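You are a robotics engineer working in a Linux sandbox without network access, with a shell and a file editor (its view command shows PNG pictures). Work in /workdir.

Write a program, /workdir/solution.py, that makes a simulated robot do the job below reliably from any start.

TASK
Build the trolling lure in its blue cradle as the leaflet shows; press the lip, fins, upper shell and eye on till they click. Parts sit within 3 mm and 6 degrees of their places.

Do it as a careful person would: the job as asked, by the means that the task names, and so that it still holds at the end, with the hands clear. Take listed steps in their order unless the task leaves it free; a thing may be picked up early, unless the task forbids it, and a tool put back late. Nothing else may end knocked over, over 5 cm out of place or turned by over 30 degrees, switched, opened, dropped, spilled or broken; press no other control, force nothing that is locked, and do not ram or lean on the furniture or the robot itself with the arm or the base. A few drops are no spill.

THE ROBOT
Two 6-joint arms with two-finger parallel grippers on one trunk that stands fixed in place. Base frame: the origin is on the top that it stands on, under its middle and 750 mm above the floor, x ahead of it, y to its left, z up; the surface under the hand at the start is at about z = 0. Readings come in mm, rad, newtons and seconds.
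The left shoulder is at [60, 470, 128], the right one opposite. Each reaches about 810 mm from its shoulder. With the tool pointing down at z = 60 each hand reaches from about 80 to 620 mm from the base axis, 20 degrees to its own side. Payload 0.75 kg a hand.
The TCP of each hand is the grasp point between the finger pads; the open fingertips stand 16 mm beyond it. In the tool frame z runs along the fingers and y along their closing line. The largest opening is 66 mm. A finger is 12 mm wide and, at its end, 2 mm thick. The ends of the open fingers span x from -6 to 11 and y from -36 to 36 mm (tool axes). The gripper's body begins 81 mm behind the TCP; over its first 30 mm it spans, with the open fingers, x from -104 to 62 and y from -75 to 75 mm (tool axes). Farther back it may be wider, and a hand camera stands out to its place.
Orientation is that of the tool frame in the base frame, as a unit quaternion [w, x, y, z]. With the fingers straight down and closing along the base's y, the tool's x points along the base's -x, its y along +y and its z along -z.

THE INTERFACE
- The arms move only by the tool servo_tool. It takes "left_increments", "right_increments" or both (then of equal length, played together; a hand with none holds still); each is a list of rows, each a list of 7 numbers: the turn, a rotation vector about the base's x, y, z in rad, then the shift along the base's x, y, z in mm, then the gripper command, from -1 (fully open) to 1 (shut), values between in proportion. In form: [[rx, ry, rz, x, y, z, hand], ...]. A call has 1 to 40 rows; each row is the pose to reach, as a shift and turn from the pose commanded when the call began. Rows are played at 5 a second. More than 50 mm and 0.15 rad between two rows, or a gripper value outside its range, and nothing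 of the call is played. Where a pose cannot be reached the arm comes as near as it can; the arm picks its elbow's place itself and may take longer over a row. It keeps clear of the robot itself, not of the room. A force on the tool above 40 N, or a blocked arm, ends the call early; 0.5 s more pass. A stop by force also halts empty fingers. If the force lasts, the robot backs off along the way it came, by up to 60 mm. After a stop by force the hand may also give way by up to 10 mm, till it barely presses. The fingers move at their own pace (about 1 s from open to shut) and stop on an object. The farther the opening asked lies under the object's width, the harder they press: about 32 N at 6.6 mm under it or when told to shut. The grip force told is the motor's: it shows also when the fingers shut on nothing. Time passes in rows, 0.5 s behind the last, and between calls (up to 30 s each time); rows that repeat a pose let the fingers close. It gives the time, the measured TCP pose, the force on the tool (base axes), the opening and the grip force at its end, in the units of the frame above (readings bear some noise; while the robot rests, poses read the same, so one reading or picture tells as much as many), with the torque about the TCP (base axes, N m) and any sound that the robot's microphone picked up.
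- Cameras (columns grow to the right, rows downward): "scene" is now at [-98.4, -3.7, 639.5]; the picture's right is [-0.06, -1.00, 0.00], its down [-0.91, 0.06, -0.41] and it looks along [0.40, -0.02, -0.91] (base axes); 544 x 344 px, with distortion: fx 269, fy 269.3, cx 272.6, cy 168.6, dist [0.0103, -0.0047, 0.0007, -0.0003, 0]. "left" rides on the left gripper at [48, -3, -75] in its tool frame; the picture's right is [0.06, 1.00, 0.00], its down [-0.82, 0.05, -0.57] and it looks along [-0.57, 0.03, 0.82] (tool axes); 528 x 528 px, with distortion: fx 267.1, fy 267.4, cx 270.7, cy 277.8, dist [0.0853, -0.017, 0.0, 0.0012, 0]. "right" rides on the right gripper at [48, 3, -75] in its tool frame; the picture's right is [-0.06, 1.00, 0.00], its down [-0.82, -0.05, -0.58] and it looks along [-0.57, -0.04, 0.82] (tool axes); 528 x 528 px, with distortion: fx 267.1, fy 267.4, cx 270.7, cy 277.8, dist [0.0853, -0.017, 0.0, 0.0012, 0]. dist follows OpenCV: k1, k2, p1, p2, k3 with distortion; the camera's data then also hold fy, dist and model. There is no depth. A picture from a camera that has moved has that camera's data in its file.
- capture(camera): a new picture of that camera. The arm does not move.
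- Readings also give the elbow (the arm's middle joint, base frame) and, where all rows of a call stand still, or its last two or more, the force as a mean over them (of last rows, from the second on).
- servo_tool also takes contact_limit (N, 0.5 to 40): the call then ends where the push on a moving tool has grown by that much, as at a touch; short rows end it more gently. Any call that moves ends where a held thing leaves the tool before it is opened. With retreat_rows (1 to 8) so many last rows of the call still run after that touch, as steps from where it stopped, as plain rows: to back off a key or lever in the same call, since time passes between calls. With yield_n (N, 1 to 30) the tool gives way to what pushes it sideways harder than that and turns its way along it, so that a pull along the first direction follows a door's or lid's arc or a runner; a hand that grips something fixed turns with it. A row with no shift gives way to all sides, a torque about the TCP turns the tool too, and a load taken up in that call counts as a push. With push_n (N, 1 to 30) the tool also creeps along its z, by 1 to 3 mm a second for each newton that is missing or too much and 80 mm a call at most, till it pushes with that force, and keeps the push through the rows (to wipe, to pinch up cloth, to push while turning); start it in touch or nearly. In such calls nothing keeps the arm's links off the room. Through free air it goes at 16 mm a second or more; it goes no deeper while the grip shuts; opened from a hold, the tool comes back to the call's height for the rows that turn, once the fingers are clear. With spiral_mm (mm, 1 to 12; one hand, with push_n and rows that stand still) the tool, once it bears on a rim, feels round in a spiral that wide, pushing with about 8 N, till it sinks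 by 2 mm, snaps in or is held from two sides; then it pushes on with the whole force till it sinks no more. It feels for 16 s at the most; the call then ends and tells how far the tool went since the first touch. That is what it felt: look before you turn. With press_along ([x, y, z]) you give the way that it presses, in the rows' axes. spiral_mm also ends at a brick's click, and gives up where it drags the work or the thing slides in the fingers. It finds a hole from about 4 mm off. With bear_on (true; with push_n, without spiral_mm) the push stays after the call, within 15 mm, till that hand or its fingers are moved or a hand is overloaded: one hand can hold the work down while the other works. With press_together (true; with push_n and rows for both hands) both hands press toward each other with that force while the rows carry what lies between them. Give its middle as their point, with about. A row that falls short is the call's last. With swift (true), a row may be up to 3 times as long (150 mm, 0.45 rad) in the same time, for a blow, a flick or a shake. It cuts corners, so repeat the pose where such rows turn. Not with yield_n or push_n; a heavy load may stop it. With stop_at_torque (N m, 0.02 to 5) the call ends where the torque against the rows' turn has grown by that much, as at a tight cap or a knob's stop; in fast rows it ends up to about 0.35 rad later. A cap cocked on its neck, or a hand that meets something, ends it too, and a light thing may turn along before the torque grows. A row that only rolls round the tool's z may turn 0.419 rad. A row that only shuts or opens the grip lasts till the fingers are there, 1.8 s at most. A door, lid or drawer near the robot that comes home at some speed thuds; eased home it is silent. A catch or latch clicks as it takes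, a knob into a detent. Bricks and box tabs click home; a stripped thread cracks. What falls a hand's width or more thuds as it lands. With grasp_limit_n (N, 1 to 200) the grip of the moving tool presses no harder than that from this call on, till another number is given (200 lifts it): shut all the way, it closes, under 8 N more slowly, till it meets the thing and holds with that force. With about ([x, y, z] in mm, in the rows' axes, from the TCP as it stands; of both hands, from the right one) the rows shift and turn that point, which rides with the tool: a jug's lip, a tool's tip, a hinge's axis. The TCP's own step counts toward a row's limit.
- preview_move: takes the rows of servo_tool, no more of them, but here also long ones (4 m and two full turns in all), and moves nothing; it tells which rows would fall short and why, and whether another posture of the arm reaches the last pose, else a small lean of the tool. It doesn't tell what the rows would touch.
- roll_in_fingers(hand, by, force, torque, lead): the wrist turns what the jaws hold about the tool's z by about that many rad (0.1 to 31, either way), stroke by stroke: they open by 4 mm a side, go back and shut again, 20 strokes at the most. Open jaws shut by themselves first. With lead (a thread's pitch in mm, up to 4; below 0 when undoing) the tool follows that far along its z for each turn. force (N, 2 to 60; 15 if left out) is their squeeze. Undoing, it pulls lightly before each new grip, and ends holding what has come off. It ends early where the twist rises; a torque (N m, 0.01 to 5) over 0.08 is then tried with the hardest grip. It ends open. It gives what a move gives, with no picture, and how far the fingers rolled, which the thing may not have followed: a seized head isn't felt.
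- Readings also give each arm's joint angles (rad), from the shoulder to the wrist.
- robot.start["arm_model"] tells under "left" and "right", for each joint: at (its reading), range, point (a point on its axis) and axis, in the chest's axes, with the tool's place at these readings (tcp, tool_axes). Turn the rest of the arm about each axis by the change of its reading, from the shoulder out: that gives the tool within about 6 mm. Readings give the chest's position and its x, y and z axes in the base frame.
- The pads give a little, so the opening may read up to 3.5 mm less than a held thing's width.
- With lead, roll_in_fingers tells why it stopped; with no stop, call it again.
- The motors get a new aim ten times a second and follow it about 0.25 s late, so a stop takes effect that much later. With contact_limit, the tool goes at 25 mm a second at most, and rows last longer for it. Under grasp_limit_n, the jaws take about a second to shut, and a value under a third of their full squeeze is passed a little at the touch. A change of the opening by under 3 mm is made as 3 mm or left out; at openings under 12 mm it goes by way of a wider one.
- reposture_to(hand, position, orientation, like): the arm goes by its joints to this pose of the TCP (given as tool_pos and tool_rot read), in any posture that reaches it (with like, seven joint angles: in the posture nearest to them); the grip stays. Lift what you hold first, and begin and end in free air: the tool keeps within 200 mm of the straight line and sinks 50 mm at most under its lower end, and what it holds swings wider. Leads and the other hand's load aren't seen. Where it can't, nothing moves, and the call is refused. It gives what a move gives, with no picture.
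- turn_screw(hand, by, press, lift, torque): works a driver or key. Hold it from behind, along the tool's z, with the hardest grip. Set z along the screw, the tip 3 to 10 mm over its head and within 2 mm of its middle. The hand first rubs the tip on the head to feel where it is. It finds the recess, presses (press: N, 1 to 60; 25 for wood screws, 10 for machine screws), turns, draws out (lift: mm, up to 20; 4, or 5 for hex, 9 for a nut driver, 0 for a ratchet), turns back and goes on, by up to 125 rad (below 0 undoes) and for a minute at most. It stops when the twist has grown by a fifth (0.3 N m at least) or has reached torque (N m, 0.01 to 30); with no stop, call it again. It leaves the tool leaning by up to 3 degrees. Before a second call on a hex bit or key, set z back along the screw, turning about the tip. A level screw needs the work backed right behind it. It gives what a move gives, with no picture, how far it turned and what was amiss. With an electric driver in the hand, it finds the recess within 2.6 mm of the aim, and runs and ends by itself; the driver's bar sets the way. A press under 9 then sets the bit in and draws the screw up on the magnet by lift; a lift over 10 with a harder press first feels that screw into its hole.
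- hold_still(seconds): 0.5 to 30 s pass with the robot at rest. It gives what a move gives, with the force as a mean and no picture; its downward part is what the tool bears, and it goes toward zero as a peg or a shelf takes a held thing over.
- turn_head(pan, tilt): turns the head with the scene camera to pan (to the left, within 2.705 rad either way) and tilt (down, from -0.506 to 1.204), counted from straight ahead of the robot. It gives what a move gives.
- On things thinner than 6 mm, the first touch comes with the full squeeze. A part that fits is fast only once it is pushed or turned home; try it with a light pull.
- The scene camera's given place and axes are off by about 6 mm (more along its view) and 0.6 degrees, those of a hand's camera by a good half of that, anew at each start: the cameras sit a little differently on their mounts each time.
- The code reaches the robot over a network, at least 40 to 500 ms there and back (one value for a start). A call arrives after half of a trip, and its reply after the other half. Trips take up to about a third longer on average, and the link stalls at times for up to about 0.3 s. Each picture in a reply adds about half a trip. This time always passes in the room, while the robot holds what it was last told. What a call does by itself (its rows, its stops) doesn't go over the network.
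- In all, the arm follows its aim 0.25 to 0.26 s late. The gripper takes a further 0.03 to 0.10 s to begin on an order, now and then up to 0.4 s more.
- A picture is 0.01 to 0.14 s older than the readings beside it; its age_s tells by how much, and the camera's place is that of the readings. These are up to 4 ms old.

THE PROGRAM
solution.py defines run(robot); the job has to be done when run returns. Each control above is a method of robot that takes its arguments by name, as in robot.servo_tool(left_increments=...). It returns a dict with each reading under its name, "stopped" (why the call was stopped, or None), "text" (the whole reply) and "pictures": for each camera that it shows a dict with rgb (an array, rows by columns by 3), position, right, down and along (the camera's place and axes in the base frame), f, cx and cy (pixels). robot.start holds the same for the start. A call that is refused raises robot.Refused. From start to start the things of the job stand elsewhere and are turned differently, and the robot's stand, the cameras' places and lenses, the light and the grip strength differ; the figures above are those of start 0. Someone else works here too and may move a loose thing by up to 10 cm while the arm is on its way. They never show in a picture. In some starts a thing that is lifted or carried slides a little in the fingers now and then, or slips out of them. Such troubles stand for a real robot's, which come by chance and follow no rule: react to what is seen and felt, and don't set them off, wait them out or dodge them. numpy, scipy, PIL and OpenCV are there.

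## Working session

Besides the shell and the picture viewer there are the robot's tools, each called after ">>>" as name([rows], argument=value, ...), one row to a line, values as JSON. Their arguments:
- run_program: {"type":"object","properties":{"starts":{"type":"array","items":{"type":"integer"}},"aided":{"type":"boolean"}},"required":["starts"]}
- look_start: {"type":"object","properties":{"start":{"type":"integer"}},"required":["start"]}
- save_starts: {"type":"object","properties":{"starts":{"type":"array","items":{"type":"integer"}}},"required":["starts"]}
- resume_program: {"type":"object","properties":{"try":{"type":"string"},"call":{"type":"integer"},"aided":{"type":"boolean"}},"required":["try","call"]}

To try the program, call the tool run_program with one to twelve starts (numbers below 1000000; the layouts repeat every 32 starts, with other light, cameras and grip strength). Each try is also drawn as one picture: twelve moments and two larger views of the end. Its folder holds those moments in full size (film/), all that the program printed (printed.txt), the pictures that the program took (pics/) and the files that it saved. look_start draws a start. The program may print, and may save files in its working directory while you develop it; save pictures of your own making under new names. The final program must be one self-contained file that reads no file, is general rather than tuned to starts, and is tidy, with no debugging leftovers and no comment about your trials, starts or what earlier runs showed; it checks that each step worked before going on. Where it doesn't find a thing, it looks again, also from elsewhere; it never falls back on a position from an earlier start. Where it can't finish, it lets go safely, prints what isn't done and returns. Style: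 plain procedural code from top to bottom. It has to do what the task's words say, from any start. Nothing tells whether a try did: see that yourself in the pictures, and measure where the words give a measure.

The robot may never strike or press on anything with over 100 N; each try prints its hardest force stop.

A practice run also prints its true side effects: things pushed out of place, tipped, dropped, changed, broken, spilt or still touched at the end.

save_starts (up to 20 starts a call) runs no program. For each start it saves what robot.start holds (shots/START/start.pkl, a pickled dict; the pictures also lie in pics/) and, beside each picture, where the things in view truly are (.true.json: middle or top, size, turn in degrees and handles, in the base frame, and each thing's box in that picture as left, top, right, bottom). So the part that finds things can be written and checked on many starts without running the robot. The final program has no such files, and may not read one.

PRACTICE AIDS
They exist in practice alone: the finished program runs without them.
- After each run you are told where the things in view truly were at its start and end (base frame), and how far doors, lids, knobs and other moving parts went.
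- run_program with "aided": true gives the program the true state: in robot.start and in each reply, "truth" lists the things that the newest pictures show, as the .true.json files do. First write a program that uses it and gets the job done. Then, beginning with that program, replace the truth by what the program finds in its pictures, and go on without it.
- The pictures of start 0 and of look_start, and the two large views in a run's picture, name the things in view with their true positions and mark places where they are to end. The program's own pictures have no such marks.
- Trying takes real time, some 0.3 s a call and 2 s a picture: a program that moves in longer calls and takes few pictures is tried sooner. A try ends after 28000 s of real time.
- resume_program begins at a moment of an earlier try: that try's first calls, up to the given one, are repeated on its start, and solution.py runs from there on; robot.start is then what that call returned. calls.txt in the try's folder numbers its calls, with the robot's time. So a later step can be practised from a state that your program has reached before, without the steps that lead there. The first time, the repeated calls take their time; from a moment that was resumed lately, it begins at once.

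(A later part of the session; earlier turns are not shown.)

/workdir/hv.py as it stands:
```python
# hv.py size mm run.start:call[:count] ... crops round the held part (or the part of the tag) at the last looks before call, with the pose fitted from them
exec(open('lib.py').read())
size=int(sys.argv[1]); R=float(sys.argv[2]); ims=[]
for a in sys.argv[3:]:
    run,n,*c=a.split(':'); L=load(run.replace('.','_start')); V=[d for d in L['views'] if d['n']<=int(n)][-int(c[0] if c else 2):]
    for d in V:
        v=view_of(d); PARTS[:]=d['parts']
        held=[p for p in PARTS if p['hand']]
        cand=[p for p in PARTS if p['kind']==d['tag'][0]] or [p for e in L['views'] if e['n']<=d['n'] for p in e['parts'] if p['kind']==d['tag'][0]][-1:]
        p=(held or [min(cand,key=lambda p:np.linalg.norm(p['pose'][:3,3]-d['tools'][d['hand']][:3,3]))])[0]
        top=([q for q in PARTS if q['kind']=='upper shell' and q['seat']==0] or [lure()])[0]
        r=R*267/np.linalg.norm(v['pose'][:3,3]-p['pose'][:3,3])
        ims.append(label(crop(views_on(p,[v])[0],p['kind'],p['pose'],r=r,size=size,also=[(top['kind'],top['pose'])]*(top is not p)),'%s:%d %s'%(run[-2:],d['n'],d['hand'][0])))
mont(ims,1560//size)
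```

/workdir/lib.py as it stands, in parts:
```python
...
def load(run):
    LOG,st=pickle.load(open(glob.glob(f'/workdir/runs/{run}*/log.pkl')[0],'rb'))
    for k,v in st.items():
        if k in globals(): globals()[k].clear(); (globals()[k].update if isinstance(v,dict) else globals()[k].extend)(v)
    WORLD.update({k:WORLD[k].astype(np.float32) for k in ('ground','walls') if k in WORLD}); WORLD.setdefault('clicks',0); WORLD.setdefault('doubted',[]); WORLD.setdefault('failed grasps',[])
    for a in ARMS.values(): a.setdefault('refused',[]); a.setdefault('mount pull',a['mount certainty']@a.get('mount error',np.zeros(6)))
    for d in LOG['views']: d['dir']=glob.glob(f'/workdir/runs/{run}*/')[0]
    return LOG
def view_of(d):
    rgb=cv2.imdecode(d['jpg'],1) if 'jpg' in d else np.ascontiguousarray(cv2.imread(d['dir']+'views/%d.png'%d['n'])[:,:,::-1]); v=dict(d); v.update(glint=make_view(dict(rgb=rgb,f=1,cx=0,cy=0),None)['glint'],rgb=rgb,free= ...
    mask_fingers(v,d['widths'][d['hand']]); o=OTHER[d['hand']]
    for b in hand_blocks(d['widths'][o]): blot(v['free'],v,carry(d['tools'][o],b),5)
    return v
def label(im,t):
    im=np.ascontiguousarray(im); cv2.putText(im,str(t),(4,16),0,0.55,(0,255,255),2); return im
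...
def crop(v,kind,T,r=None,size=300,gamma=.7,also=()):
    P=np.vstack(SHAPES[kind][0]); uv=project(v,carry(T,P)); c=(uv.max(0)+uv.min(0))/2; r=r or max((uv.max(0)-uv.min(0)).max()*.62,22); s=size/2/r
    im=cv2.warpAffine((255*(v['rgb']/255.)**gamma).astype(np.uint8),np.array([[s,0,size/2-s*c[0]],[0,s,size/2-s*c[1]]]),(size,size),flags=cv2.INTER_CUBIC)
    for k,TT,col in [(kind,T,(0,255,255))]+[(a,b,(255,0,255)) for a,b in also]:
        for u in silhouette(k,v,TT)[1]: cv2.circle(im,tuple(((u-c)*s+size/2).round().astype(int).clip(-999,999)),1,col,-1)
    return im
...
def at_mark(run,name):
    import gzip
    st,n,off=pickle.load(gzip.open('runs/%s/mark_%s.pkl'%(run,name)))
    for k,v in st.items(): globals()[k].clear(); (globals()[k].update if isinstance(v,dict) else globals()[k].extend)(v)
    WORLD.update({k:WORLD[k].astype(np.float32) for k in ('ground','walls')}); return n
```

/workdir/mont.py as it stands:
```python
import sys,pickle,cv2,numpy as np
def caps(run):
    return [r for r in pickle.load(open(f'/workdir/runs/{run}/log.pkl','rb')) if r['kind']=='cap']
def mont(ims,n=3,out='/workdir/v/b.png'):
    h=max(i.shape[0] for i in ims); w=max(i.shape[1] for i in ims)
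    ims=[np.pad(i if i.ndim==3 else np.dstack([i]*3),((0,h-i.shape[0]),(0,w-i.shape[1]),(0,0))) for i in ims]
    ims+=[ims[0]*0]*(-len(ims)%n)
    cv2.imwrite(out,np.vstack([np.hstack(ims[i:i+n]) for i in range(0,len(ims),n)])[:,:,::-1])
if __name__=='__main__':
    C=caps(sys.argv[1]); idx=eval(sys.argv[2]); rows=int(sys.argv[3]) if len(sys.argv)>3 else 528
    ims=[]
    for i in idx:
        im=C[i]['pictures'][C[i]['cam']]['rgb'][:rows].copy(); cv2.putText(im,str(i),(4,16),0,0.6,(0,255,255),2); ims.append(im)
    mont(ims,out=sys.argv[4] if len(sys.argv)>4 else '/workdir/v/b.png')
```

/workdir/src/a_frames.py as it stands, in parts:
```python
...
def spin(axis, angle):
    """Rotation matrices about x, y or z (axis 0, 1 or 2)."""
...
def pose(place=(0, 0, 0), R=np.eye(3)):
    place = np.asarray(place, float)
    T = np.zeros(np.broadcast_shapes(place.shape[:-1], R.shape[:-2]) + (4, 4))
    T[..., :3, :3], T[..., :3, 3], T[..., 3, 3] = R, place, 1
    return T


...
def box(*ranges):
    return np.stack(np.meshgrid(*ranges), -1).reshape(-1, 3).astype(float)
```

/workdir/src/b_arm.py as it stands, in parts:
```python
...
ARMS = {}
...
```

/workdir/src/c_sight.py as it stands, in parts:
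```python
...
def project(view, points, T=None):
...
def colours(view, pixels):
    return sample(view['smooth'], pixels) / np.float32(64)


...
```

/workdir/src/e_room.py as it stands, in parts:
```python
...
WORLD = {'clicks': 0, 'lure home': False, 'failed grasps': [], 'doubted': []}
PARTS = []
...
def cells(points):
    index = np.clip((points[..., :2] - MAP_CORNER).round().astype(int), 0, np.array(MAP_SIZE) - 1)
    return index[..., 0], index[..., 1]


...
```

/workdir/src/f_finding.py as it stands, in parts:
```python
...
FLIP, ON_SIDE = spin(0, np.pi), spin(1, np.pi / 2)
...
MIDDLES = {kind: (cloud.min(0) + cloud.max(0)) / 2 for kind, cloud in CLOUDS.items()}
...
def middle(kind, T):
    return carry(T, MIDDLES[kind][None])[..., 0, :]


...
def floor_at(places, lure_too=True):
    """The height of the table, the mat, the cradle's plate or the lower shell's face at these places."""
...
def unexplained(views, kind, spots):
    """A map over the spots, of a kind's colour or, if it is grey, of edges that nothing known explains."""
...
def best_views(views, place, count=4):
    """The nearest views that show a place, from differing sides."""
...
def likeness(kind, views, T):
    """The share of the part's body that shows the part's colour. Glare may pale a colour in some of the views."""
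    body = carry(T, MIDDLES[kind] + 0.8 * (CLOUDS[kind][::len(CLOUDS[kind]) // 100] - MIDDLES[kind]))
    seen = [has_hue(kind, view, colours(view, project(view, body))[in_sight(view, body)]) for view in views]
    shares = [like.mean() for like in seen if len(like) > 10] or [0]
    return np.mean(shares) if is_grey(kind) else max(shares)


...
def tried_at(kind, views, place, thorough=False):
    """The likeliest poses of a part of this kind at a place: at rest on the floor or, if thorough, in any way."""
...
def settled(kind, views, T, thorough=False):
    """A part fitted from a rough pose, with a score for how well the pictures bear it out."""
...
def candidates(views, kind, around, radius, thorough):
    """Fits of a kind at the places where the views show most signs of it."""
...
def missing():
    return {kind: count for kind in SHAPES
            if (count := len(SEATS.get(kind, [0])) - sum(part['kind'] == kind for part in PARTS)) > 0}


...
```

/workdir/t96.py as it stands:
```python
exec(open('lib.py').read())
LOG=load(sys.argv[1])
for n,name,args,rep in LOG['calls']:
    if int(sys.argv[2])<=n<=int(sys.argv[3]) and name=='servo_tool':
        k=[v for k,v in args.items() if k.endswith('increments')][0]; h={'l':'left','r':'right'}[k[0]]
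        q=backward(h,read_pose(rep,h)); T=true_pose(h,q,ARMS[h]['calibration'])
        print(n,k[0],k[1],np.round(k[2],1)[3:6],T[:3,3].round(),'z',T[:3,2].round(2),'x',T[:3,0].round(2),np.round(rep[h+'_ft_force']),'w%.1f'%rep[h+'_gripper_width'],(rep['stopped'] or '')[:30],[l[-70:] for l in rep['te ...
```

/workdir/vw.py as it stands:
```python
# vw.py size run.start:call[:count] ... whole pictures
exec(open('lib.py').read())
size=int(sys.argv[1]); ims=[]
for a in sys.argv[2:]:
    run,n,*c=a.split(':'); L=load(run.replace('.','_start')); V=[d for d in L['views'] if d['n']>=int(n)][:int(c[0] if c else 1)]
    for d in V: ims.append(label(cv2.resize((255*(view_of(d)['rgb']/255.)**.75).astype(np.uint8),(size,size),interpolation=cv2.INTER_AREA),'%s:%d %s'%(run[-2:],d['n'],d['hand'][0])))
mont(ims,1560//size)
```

View /workdir/v/b.png

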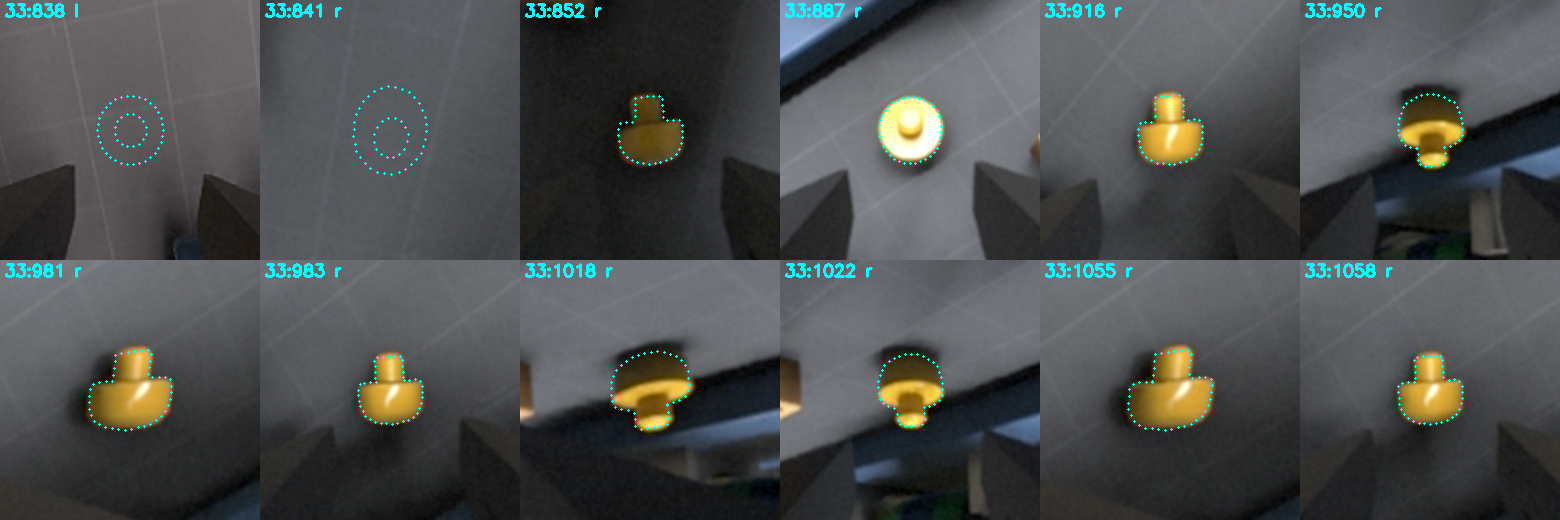

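```bash
cd /workdir; sed -n '/===== eye/,$p' runs/042_start133/trace.txt | grep -v " watch\| lifted\| shut" | cut -c1-150 | head -34
```

```text
828 ===== eye 0
828 MARK eye0 1403
828 plan left eye@[ -24.9 -145.7 17.2] s0.62 False 1.15
838 confirm eye@[ -24.9 -145.7 17.2] s0.62 eye@[ -25.8 -145.7 17.3] s0.29
843 rested [ 0. 0.1 -0. ] r[ 1.6 -0. 0.1] 0.52 0.53
843 search eye 5 False {}
843 plan right eye@[-100.6 -169.6 17. ] s0.55 True 16.81
852 confirm eye@[-100.6 -169.6 17. ] s0.55 eye@[-100.4 -169.5 17.1] s0.64
852 rested [-0. -0. -0.6] r[ 1.4 -0.2 1.9] 0.64 0.64
858 at right [-0.1 -0.2 -2. ] r[ 0. 0.2 -0.4] lean 20 18.69
871 down [ 0.3 0.6 -0.2] r[ 0.1 0.8 -0.3] [-2.5 -4.5 5.7]
880 rested [0.1 0. 0.2] r[-0.6 0.4 0.3] 0.58 0.58
880 search eye 2 False {}
880 plan right eye@[ -3.6 -54.5 17.1] s0.58 True 45.11
887 confirm eye@[ -3.6 -54.5 17.1] s0.58 eye@[ -3.7 -54.5 17.4] s0.64
887 rested [ 0. 0.1 -0.3] r[ 0.9 1.3 -0.1] 0.62 0.65
892 at right [ 0.5 0.5 -0.6] r[-0.1 -0.2 -1.7] lean 39 44.96
902 down [-1.8 -1.7 -0.2] r[ 2.2 -1.5 0.1] [-0.5 0.8 4.7]
910 rested [ 0. -0.1 0.1] r[-1.2 -0.9 0.6] 0.74 0.75
910 plan right eye@[ 4.3 -67.2 17. ] s0.77 True 29.54
916 confirm eye@[ 4.3 -67.2 17. ] s0.77 eye@[ 4.5 -67.1 17.1] s0.68
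916 rested [ 0. -0. -0.] r[-0.8 -0.6 0.1] 0.67 0.67
921 at right [ 0.3 -0.2 -0. ] r[-0.4 0.1 0. ] lean 19 29.44
931 down [-0.6 -2.3 -0.7] r[ 0.9 -0.4 -0.1] [0.1 0.4 5.2]
940 rested [-0. 0. -0.1] r[-0.1 -0.1 0.1] 0.69 0.69
940 search eye 2 False {}
940 plan right eye@[ -8.6 -51.8 17.2] s0.69 True 57.10
950 confirm eye@[ -8.6 -51.8 17.2] s0.69 eye@[ -8.6 -52.2 16.9] s0.63
950 rested [ 0.1 -0.2 0.1] r[0.8 0.9 0.5] 0.61 0.63
957 at right [ 0. -0.1 0. ] r[-0.3 0.1 0.2] lean 49 56.95
966 down [-4.4 -1.2 -0.5] r[ 1. -0.4 -0.5] [3.1 2.1 6.7]
974 rested [-0.1 0.1 -0.6] r[0.8 1.8 0.1] 0.67 0.70
974 plan right eye@[ 1.2 -67.3 17.1] s0.72 True 40.21
983 confirm eye@[ 1.2 -67.3 17.1] s0.72 eye@[ 1.4 -67.2 17.3] s0.60
```

```bash
cd /workdir; python3 mosaic.py 042.141 -60 80 -150 -30 12 6; python3 - <<'E'
exec(open('lib.py').read())
L=load('042_start141'); PARTS[:]=L['views'][-1]['parts']
place=np.array([278-268,-87-0,12.])
V=[view_of(d) for d in L['views'] if d['tag']=='survey' or d['tag'][0]=='lip']
near=best_views(V,place,8)
ims=[]
for v in near:
    T=pose(place-spin(2,np.radians(9-90))@ON_SIDE@MIDDLES['lip'],spin(2,np.radians(9-90))@ON_SIDE)
    ims.append(label(crop(dict(v,free=v['free']*0),'lip',T,r=55*267/np.linalg.norm(v['pose'][:3,3]-place),size=380),'%d'%v['n']))
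mont(ims,4)
E
```

```text
(no output)
```

View /workdir/v/b.png

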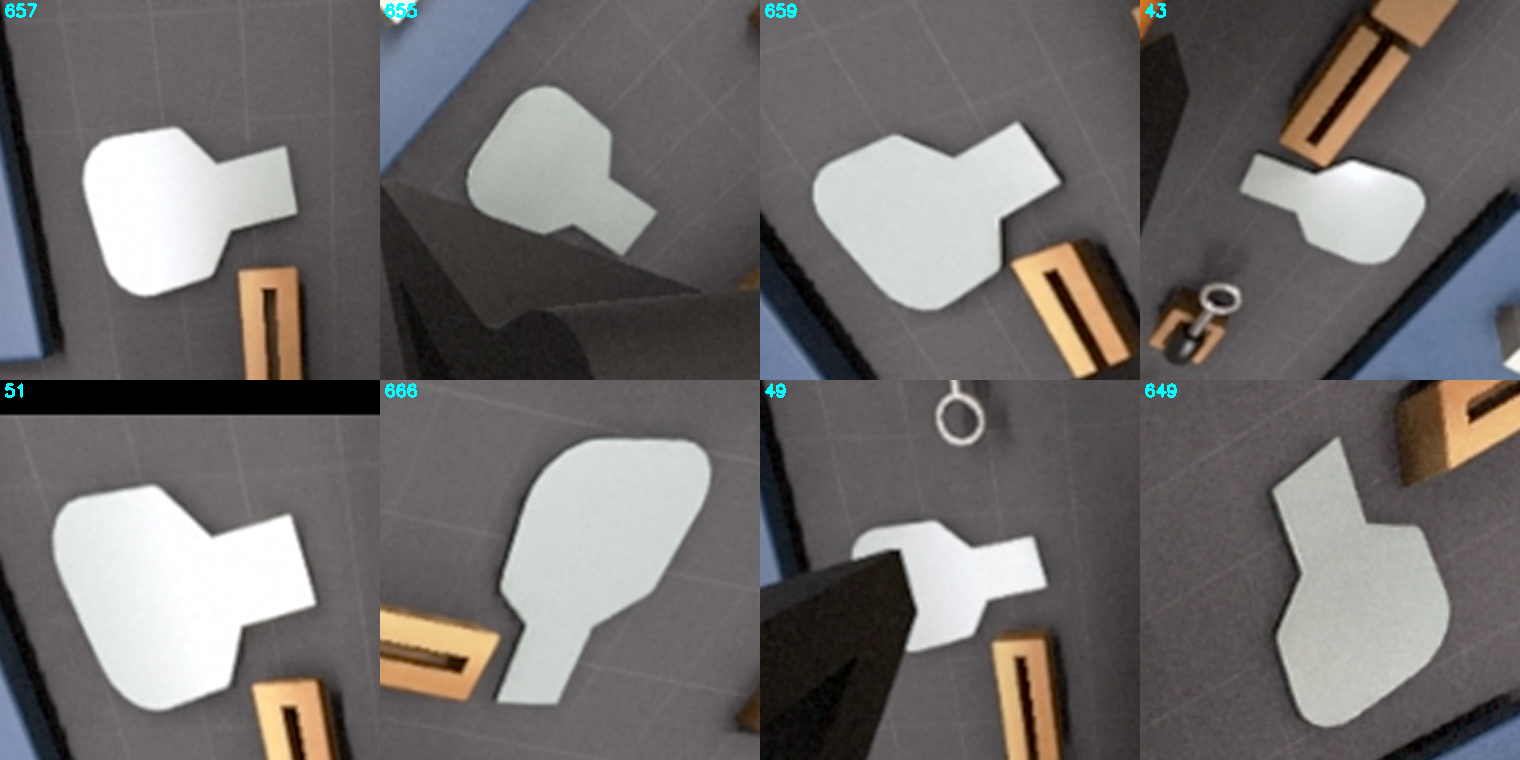

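```bash
cd /workdir; cat > t98.py <<'E'
exec(open('lib.py').read())
L=load('042_start141'); at_mark('042_start141','lower shell0'); print(missing())
V=[view_of(d) for d in L['views'] if d['tag']=='survey' and d['widths'][d['hand']]>60]
place=np.array([10,-87,12.])
xs,ys=np.arange(-50,70,2.),np.arange(-140,-30,2.)
spots=np.stack([*np.meshgrid(xs,ys,indexing='ij'),np.zeros((len(xs),len(ys)))],-1); spots[...,2]=floor_at(spots)+3
level=cv2.GaussianBlur(unexplained(V,'lip',spots).astype(np.float32),(0,0),7.5)
peaks=np.argwhere((level==cv2.dilate(level,np.ones((5,5))))&(level>.05)); print([(spots[tuple(p)],level[tuple(p)].round(2)) for p in peaks])
print([(p['kind'],middle(p['kind'],p['pose']).round(),round(p['score'],2)) for p in PARTS if np.linalg.norm(middle(p['kind'],p['pose'])-place)<70])
for c in candidates(V,'lip',(10,-87),(60,60),False): print(middle('lip',c['pose']).round(),round(c['score'],2),round(likeness('lip',c['views'],c['pose']),2))
near=best_views(V,place)
for T in tried_at('lip',near,place): c=settled('lip',near,T); print('at',middle('lip',c['pose']).round(),round(c['score'],2),likeness('lip',near,c['pose']))
for v in near:
    rgb=colours(v,project(v,place+box((-5,0,5),(-5,0,5),1))); print(v['n'],rgb.mean(0),(np.log(rgb+6)-ARMS[v['hand']]['grey']).mean(0))
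E
python3 t98.py
```

```text
{'lead': 1, 'lip': 1}
[(array([ -50., -126.,   13.]), np.float32(0.11)), (array([-50. , -32. ,  24.7]), np.float32(0.15)), (array([ 20., -90.,  13.]), np.float32(0.24)), (array([ 24., -32.,  13.]), np.float32(0.17))]
[('swivel', array([ 22., -35.,  23.]), np.float64(0.79))]
[ 10. -87.  13.] 0.81 1.0
[ 10. -87.  13.] 0.81 1.0
[ 10. -91.  12.] 0.26 0.96
[ 12. -94.  13.] 0.29 0.88
[-49. -33.  22.] 0.0 0.47
[-56. -25.  24.] 0.14 0.24
[-43. -20.  23.] 0.09 0.29
[-43. -21.  22.] 0.04 0.1
[ 37. -33.   8.] 0.0 0.67
[ 37. -23.  13.] 0.17 0.72
[ 15. -37.  15.] 0.22 0.74
[ 18. -23.  13.] 0.15 0.61
[ 10. -87.  13.] 0.81 1.0
[ 10. -87.  13.] 0.81 1.0
[ 12. -94.  12.] 0.28 0.87
[ 10. -91.  14.] 0.29 0.98
[ -8. -91.  13.] 0.0 1.0
[ -8. -91.  12.] 0.0 0.99
[ -9. -89.  14.] 0.0 0.99
[ -8. -87.  14.] 0.0 1.0
[  37. -124.   12.] 0.17 0.46
[  34. -131.   13.] 0.2 0.4
[  34. -127.   28.] 0.13 0.12
[  37. -135.   18.] 0.17 0.43
at [ 10. -87.  13.] 0.81 1.0
at [ 10. -87.  13.] 0.81 1.0
at [ 10. -91.  13.] 0.29 0.9786993639102779
at [  9. -92.  11.] 0.27 0.9191078004686978
43 [202.   205.33 204.38] [1.16 1.26 1.27]
51 [252.11 252.9  253.51] [1.38 1.46 1.48]
49 [224.   226.12 229.94] [1.27 1.35 1.38]
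39 [139.59 146.09 139.27] [0.81 0.93 0.9 ]
```

```bash
cd /workdir; cat > t98.py <<'E'
exec(open('lib.py').read())
L=load('042_start141'); at_mark('042_start141','lower shell0'); print(missing())
V=[view_of(d) for d in L['views'] if d['tag']=='survey' and d['widths'][d['hand']]>60]
xs,ys=np.arange(-250,370,2.),np.arange(-480,480,2.)
spots=np.stack([*np.meshgrid(xs,ys,indexing='ij'),np.zeros((len(xs),len(ys)))],-1); spots[...,2]=floor_at(spots)+3
open_table = cv2.erode(WORLD['walls'][cells(spots)], np.ones((7, 7))) == 0
U=(unexplained(V,'lip',spots)*open_table).astype(np.float32)
level=cv2.GaussianBlur(U,(0,0),7.5)
peaks=np.argwhere((level==cv2.dilate(level,np.ones((5,5))))&(level>.1)); peaks=peaks[np.argsort(-level[tuple(peaks.T)])]
print([(*spots[tuple(p)][:2].astype(int).tolist(),float(level[tuple(p)].round(2))) for p in peaks][:30])
cv2.imwrite('v/b.png',cv2.resize((255*np.vstack([U,level*2]).clip(0,1)).astype(np.uint8),None,fx=2,fy=2)[::-1,::-1])
E
python3 t98.py
```

```text
{'lead': 1, 'lip': 1}
[(-218, -20, 0.3400000035762787), (-218, 18, 0.3199999928474426), (102, 32, 0.3199999928474426), (368, 178, 0.3100000023841858), (98, 230, 0.28999999165534973), (178, -194, 0.2800000011920929), (180, 148, 0.27000001072883606), (6, 248, 0.27000001072883606), (20, -90, 0.23999999463558197), (168, 36, 0.23999999463558197), (368, 336, 0.23999999463558197), (-18, -250, 0.23000000417232513), (78, 116, 0.23000000417232513), (170, -22, 0.23000000417232513), (76, 160, 0.23000000417232513), (368, -300, 0.23000000417232513), (-112, -422, 0.2199999988079071), (98, -38, 0.2199999988079071), (-224, 354, 0.20999999344348907), (-96, -268, 0.20000000298023224), (290, -292, 0.1899999976158142), (-170, -368, 0.18000000715255737), (-168, 368, 0.18000000715255737), (76, -160, 0.18000000715255737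), (12, 312, 0.18000000715255737), (-110, 420, 0.17000000178813934), (368, 404, 0.1599999964237213), (368, -366, 0.1599999964237213), (92, -238, 0.1599999964237213), (26, 90, 0.15000000596046448)]
```

View /workdir/v/b.png

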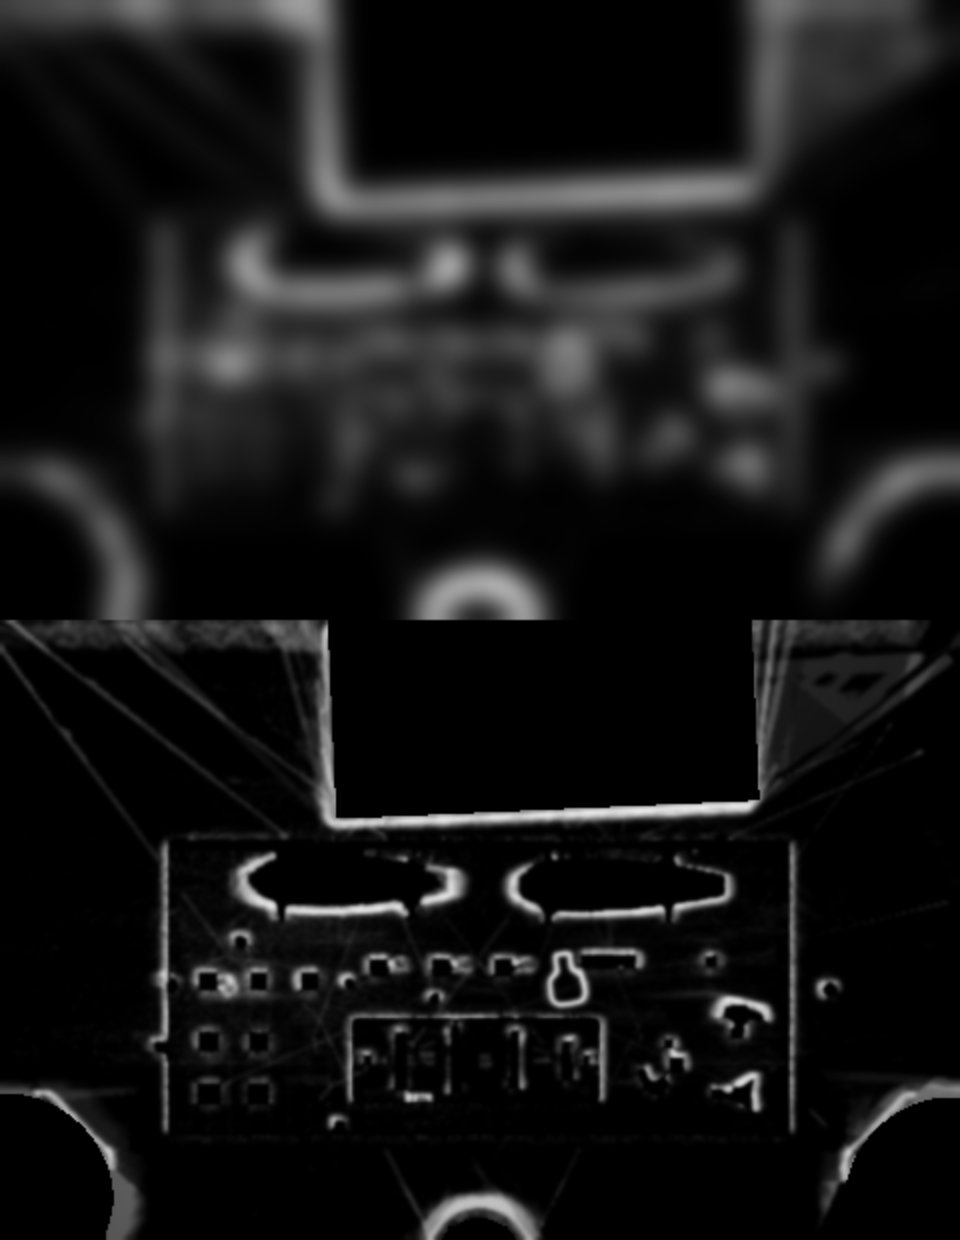

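```bash
cd /workdir; sed -n '/===== lead 0/,$p' runs/042_start136/trace.txt | grep -v " watch\| lifted\| shut\| search" | cut -c1-150 | head -44; python3 t96.py 042_start136 130 136 | cut -c1-200
```

```text
110 ===== lead 0
110 MARK lead0 262
110 plan right lead@[-141. 80.8 21. ] s0.91 False 0.26
121 confirm lead@[-141. 80.8 21. ] s0.91 lead@[-140.7 81.2 20.7] s0.67
121 rested [-0.1 -0.1 0.1] r[-0.4 0.9 1.7] 0.49 0.50
129 at right [-0.1 0.3 -0.2] r[0.9 0.9 0.3] lean 0 0.01
133 reply stopped in row 9 (right hand): the held thing left the tool; the commanded
133 LOST lead@[-92.5 52.9 92.4] s0.91
140 rested [-0. -0.4 -6.1] r[0.9 1.2 0.1] 0.53 0.46
140 plan left lead@[ 8.1 251.1 21. ] s0.64 False 0.74
147 confirm lead@[ 8.1 251.1 21. ] s0.64 lead@[ 8.2 251.2 20.9] s0.62
147 rested [-0. -0. 0.1] r[-0.6 0.3 -0.9] 0.45 0.46
156 at left [-0.3 0.1 0.1] r[-0. 1. -0.5] lean 9 0.61
164 lure [-72. 1.5 44.2] r[-0.1 0.2 0. ] 0.82
164 held [-0.1 0. 0. ] r[0. 0. 0.] 0.45
164 miss [ 1.8 -1.2 -6.1] r[-0.5 -0.1 0. ]
172 lure [-72. 2. 44.2] r[-0. 0.1 0. ] 0.83
172 held [ 0.2 -0. 0.2] r[ 0.1 -0. -0. ] 0.39
172 miss [0.1 0.5 0.4] r[-0.8 -0.3 0. ]
176 low [-0.61 1.24 1.56] [ 2.1 -4.6 1.6]
181 lure [-72.1 2.4 44.2] r[-0. 0.2 0. ] 0.83
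181 seat [-0.4 0.5 -0.2] r[-0.1 -0.4 -0. ] 0.61 2
181 ===== lead 1
181 MARK lead1 412
181 plan left lead@[-105.3 8.8 44.6] s0.62 True 18.05
188 confirm lead@[-105.3 8.8 44.6] s0.62 lead@[-106. 8.6 44.3] s0.24
209 rested [-3. -1.2 10.2] r[-0.8 2.5 -0.1] 0.31 0.36
209 plan left lead@[-51. 50.3 40.6] s0.48 False inf
282 rested [ 4.5 6.3 -10.8] r[-0.9 2.2 -0.6] 0.34 0.34
282 plan left lead@[183.1 166.4 6.5] s0.43 False inf
408 rested [ 1.7 5.9 22.2] r[2.3 2.1 0.8] 0.08 0.32
408 plan left lead@[-47. 70.7 28.5] s0.29 False inf
414 rested [-0.6 2.4 17.8] r[-1.1 1.1 -0.2] 0.37 0.60
414 plan left lead@[-37.9 17.8 28.2] s0.36 False inf
418 rested [ 0.2 -0.2 0.2] r[ 1.2 0.9 -0.4] 0.28 0.30
418 plan right lead@[-81.4 18.2 55.1] s0.41 False 0.09
424 confirm lead@[-81.4 18.2 55.1] s0.41 lead@[-82.2 18.3 54.8] s0.22
428 rested [-0. -0.6 0.8] r[-0. -5. 0.2] 0.39 0.40
428 plan right lead@[-105.3 52. 44.5] s0.36 True 16.69
434 confirm lead@[-105.3 52. 44.5] s0.36 lead@[-108.2 52.5 44.5] s0.18
439 rested [-0.7 0.2 6.6] r[-1.9 -6.3 -1.7] 0.25 0.46
439 plan right lead@[-103.9 63. 40.7] s0.41 True 80.80
445 confirm lead@[-103.9 63. 40.7] s0.41 lead@[-104.4 63.7 40.7] s0.13
589 rested [-0.5 1.2 18.6] r[-0.1 0.2 -0.5] 0.26 0.29
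130 r 4 [0. 0. 0.] [-141.   80.   23.] z [-0.   -0.02 -1.  ] x [-0.86 -0.51  0.01] [1. 6. 3.] w11.6  
131 r 9 [ 1.   4.1 30.9] [-142.   81.   42.] z [-0.   -0.03 -1.  ] x [-0.86 -0.51  0.02] [ 0. -1. -3.] w11.6  
132 r 5 [-0.2 -0.1 49.5] [-142.   83.   92.] z [-0.   -0.02 -1.  ] x [-0.86 -0.52  0.01] [-0. -0. -3.] w11.6  
133 r 13 [ 56.4 -41.4  -5.4] [-93.  52.  95.] z [-0.01 -0.01 -1.  ] x [-0.18 -0.98  0.02] [1. 2. 1.] w0.0 stopped in row 9 (right hand): 
134 r 3 [0. 0. 0.] [-93.  52.  95.] z [-0.01 -0.02 -1.  ] x [-0.18 -0.98  0.02] [-1. -2. -1.] w5.9  
135 r 6 [ 0.6  1.4 12.1] [-93.  52. 104.] z [-0.01 -0.02 -1.  ] x [-0.18 -0.98  0.03] [-0. -2. -2.] w5.9  
136 r 8 [ 0.9 -0.7 24.7] [-92.  52. 118.] z [-0.02 -0.03 -1.  ] x [-0.18 -0.98  0.03] [ 0.  0. -2.] w5.9  
```

```bash
cd /workdir; python3 - <<'E'
exec(open('lib.py').read())
L=load('042_start136')
place=np.array([45-318,-28+100,6.])
V=[view_of(d) for d in L['views'] if d['n']>130]
near=best_views(V,place,6)
ims=[]
for v in near:
    T=pose(place,spin(2,np.radians(153))@ON_SIDE)
    ims.append(label(crop(dict(v,free=v['free']*0),'lead',T,r=70*267/np.linalg.norm(v['pose'][:3,3]-place),size=380),'%d d%d'%(v['n'],np.linalg.norm(v['pose'][:3,3]-place))))
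print(len(near), WORLD['walls'][cells(place)]); mont(ims,4)
E
```

```text
6 0.0
```

View /workdir/v/b.png

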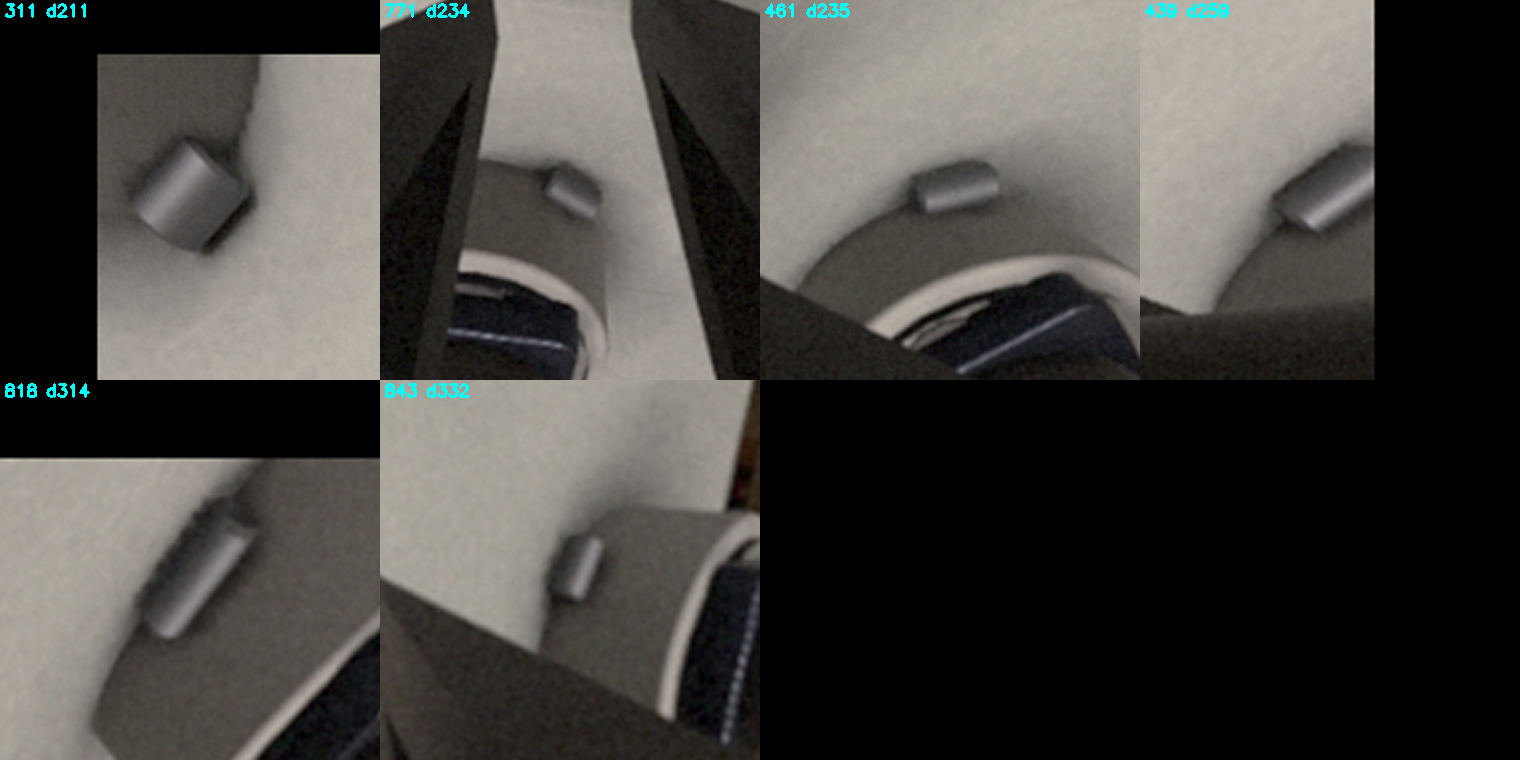

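```bash
cd /workdir; sed -n '/===== ball 0/,$p' runs/042_start132/trace.txt | grep -v " watch\| lifted\| shut\| search\| lure \| held\| miss" | cut -c1-130 | head -24;  sed -n '/===== ball 1/,$p' runs/042_start132/trace.txt | grep -v " watch\| shut\| search\| lure \| held\| miss" | cut -c1-130 | head -24; python3 hv.py 300 40 042.132:352:2 042.132:364:2 042.132:372:2 042.132:384:2 042.132:424:2
```

```text
328 ===== ball 0
328 MARK ball0 633
328 plan left ball@[ 50.5 148.4 16. ] s0.78 False 0.12
336 confirm ball@[ 50.5 148.4 16. ] s0.78 ball@[ 50.5 149.9 16. ] s0.47
341 at left [-0.4 -0.3 -0.5] r[-0. -0.3 0. ] lean 0 0.01
355 low [-0.36 0.19 3.44] [-1.7 5.1 -0.4]
360 seat [-1.5 1.5 0. ] r[0. 0. 0.] 0.21 2
364 seat [ 5. -0.5 0. ] r[0. 0. 0.] 0.00 2
372 strayed ball@[-62.8 63.4 50.2] s0.40 [-1.8 1. 6.1] r[0. 0. 0.]
372 plan left ball@[-62.8 63.4 50.2] s0.40 False 0.09
378 confirm ball@[-62.8 63.4 50.2] s0.40 ball@[-60.6 62.9 50.2] s0.20
399 plan left ball@[-16.3 166.9 16. ] s0.55 False 0.15
405 confirm ball@[-16.3 166.9 16. ] s0.55 ball@[-16.2 166.8 16. ] s0.58
409 at left [ 0.1 0. -0.6] r[-0.5 0.2 -0.3] lean 1 0.02
418 bumped
430 bumped
449 bumped
459 bumped
472 bumped
484 bumped
499 low [ 0.96 -3. 8.92] [ 1. -6. 12.1]
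500 reply [1.2, -4.3, -3.5]
502 felt [ 2.89 -7.56 5.04] [-4.9 -1.2 14.1]
512 bumped
692 ===== ball 1
692 MARK ball1 1311
744 plan left ball@[-60. 162.5 16. ] s0.62 False 0.63
750 confirm ball@[-60. 162.5 16. ] s0.62 ball@[-60.4 162.5 16. ] s0.26
757 at left [ 0.2 0.3 -0.1] r[ 0.6 -0.1 0.3] lean 0 0.53
759 lifted 10.10
772 low [-0.48 1.08 2.11] [-0.5 -0.9 2.2]
777 seat [-1. 2.5 0. ] r[-0. 0. 0.] 0.75 2
777 ===== ball 2
777 MARK ball2 1460
827 plan left ball@[-111.6 63.5 27.7] s0.50 False 1.70
833 confirm ball@[-111.6 63.5 27.7] s0.50 ball@[-106.7 62.5 27.7] s0.52
850 at left [0.8 0.3 0.1] r[-0.8 0.2 0.6] lean 23 8.33
851 lifted 0.00
929 plan left ball@[-60.8 75.5 50.2] s0.37 False 1.32
935 confirm ball@[-60.8 75.5 50.2] s0.37 ball@[-60.8 75.9 50.2] s0.19
1091 park both
```

View /workdir/v/b.png

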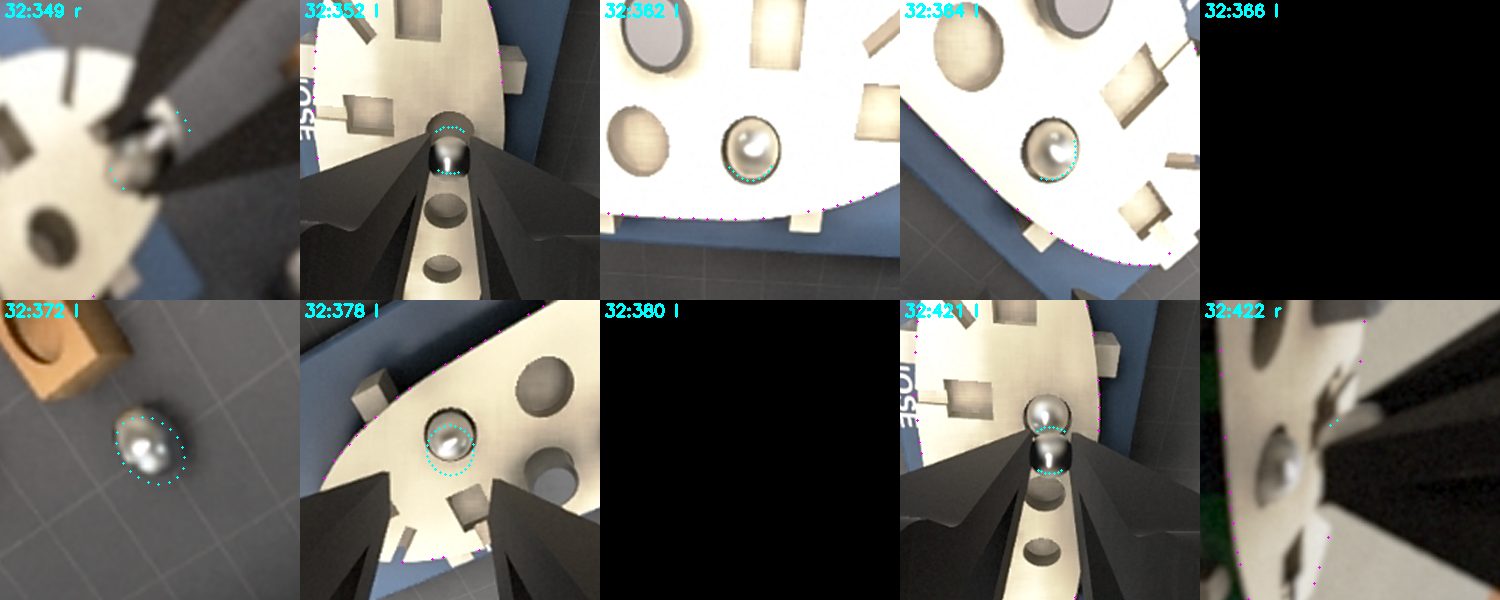

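```bash
cd /workdir; python3 sm.py 042_start131 . | head -15 | cut -c1-330; sed -n '/===== upper shell/,$p' runs/042_start131/trace.txt | grep "lure\|low\|press\|poke\|seat" | cut -c1-110 | head -24; grep -n "rolled\|strayed" runs/042_start131/trace.txt | head -5 | cut -c1-120; python3 vw.py 390 042.131:776:4 042.131:850:4
```

```text
131 68 lower shell 0: L1.0 w51.8@83 mmmmm h0.3
131 157 lead 0: L0.1 w11.5@174 mm h1.4 s.66
131 193 lead 1: L0.1 w11.5@213 mmm h2.4 s.62
131 241 brass 0: L0.3 w9.4@261 mm h8.4 <[-0.6,-0.8,-0.> f0.3 s.48
131 288 brass 1: L0.3 w9.4@311 mm h2.0 s.41
131 338 ball 0: L0.1 w10.1@353 mmm h4.4 s.87
131 380 ball 1: L0.6 w10.1@395 mm h3.1 s.87
131 420 ball 2: L1.1 w10.1@438 mm h4.3 s.87
131 461 swivel 0: L0.1 w8.5@476 mm h0.3 s.49
131 503 swivel 1: L1.6 w8.5@525 mmm h0.6 s.59
131 557 swivel 2: R1.8 w8.5@581 mm h0.3 s.70
131 603 lip 0: R2.6 w1.8@621 mm h0.8 p18 <snap> p21
131 648 belly fin 0: R1.4 w7.6@666 mm h1.9 p21 <snap> p24
131 695 back fin 0: R0.9 w7.6@710 mm h1.3 p18 <snap> p21
131 737 tail fin 0: R0.2 w7.6@751 mm h2.1 p21 <snap> p24 s.91 s.66 s.52 s.56 s.45 s.50 s.76 s.87 s.91 s.73
818 lure [-72.1 1.8 44.2] r[0. 0.1 0. ] 0.80
826 lure [-72.6 2.1 44.2] r[ 0.2 0.3 -0.2] 0.59
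836 lure [-72.7 2.2 44.2] r[ 0.3 0.3 -0.2] 0.59
840 lure [-72.8 2.3 44.1] r[ 0.3 0.2 -0.3] 0.55
843 low [-0.37 0.16 5.48] [1.4 2.4 8.8]
844 press 12 [-73.43 33.18 51.37] [ 1. 3. 12.]
845 press 15 [-73.63 33.08 51.37] [1. 0. 7.]
846 press 18 [-73.7 32.99 51.27] [ 4. 6. 19.]
847 press 21 [-73.78 32.96 51.26] [ 4. 7. 20.]
848 press 24 [-73.78 32.85 51.26] [ 1. 1. 22.]
854 lure [-73.3 1.9 48.4] r[2.1 0. 0.1] 0.58
854 seat [-0. -0. 0.] r[-0.1 0.2 -0. ] 0.57 2
863 poke [ 0.5 -0.24 0.1 ] [0.5 0.5 8.2]
864 press 12 [-72.81 6.27 67.37] [-0. -1. 8.]
865 press 15 [-72.81 6.27 67.27] [ 3. 3. 15.]
866 press 18 [-72.91 6.22 67.36] [ 0. 1. 14.]
867 press 21 [-73.11 6.12 67.26] [ 3. 4. 23.]
867 press 24 [-73.11 6.12 67.26] [ 3. 4. 23.]
868 press 27 [-73.04 6.13 67.16] [ 3. 6. 26.]
869 press 30 [-73.24 6.03 67.16] [ 3. 7. 30.]
873 lure [-73.3 1.9 48.4] r[1.9 0. 0.1] 0.56
873 seat [0.1 0.1 0. ] r[-0.1 0.5 0.1] 0.51 1
882 poke [0.75 1.12 0.37] [ 0.6 0.9 13.3]
882 press 12 [-72.52 7.42 67.59] [ 1. 1. 13.]
611:1403 strayed eye@[-67.1 80.6 65.3] s0.71 [ 2.8 -0.1 -3.8] r[-2.9 -2.6 -0. ]
```

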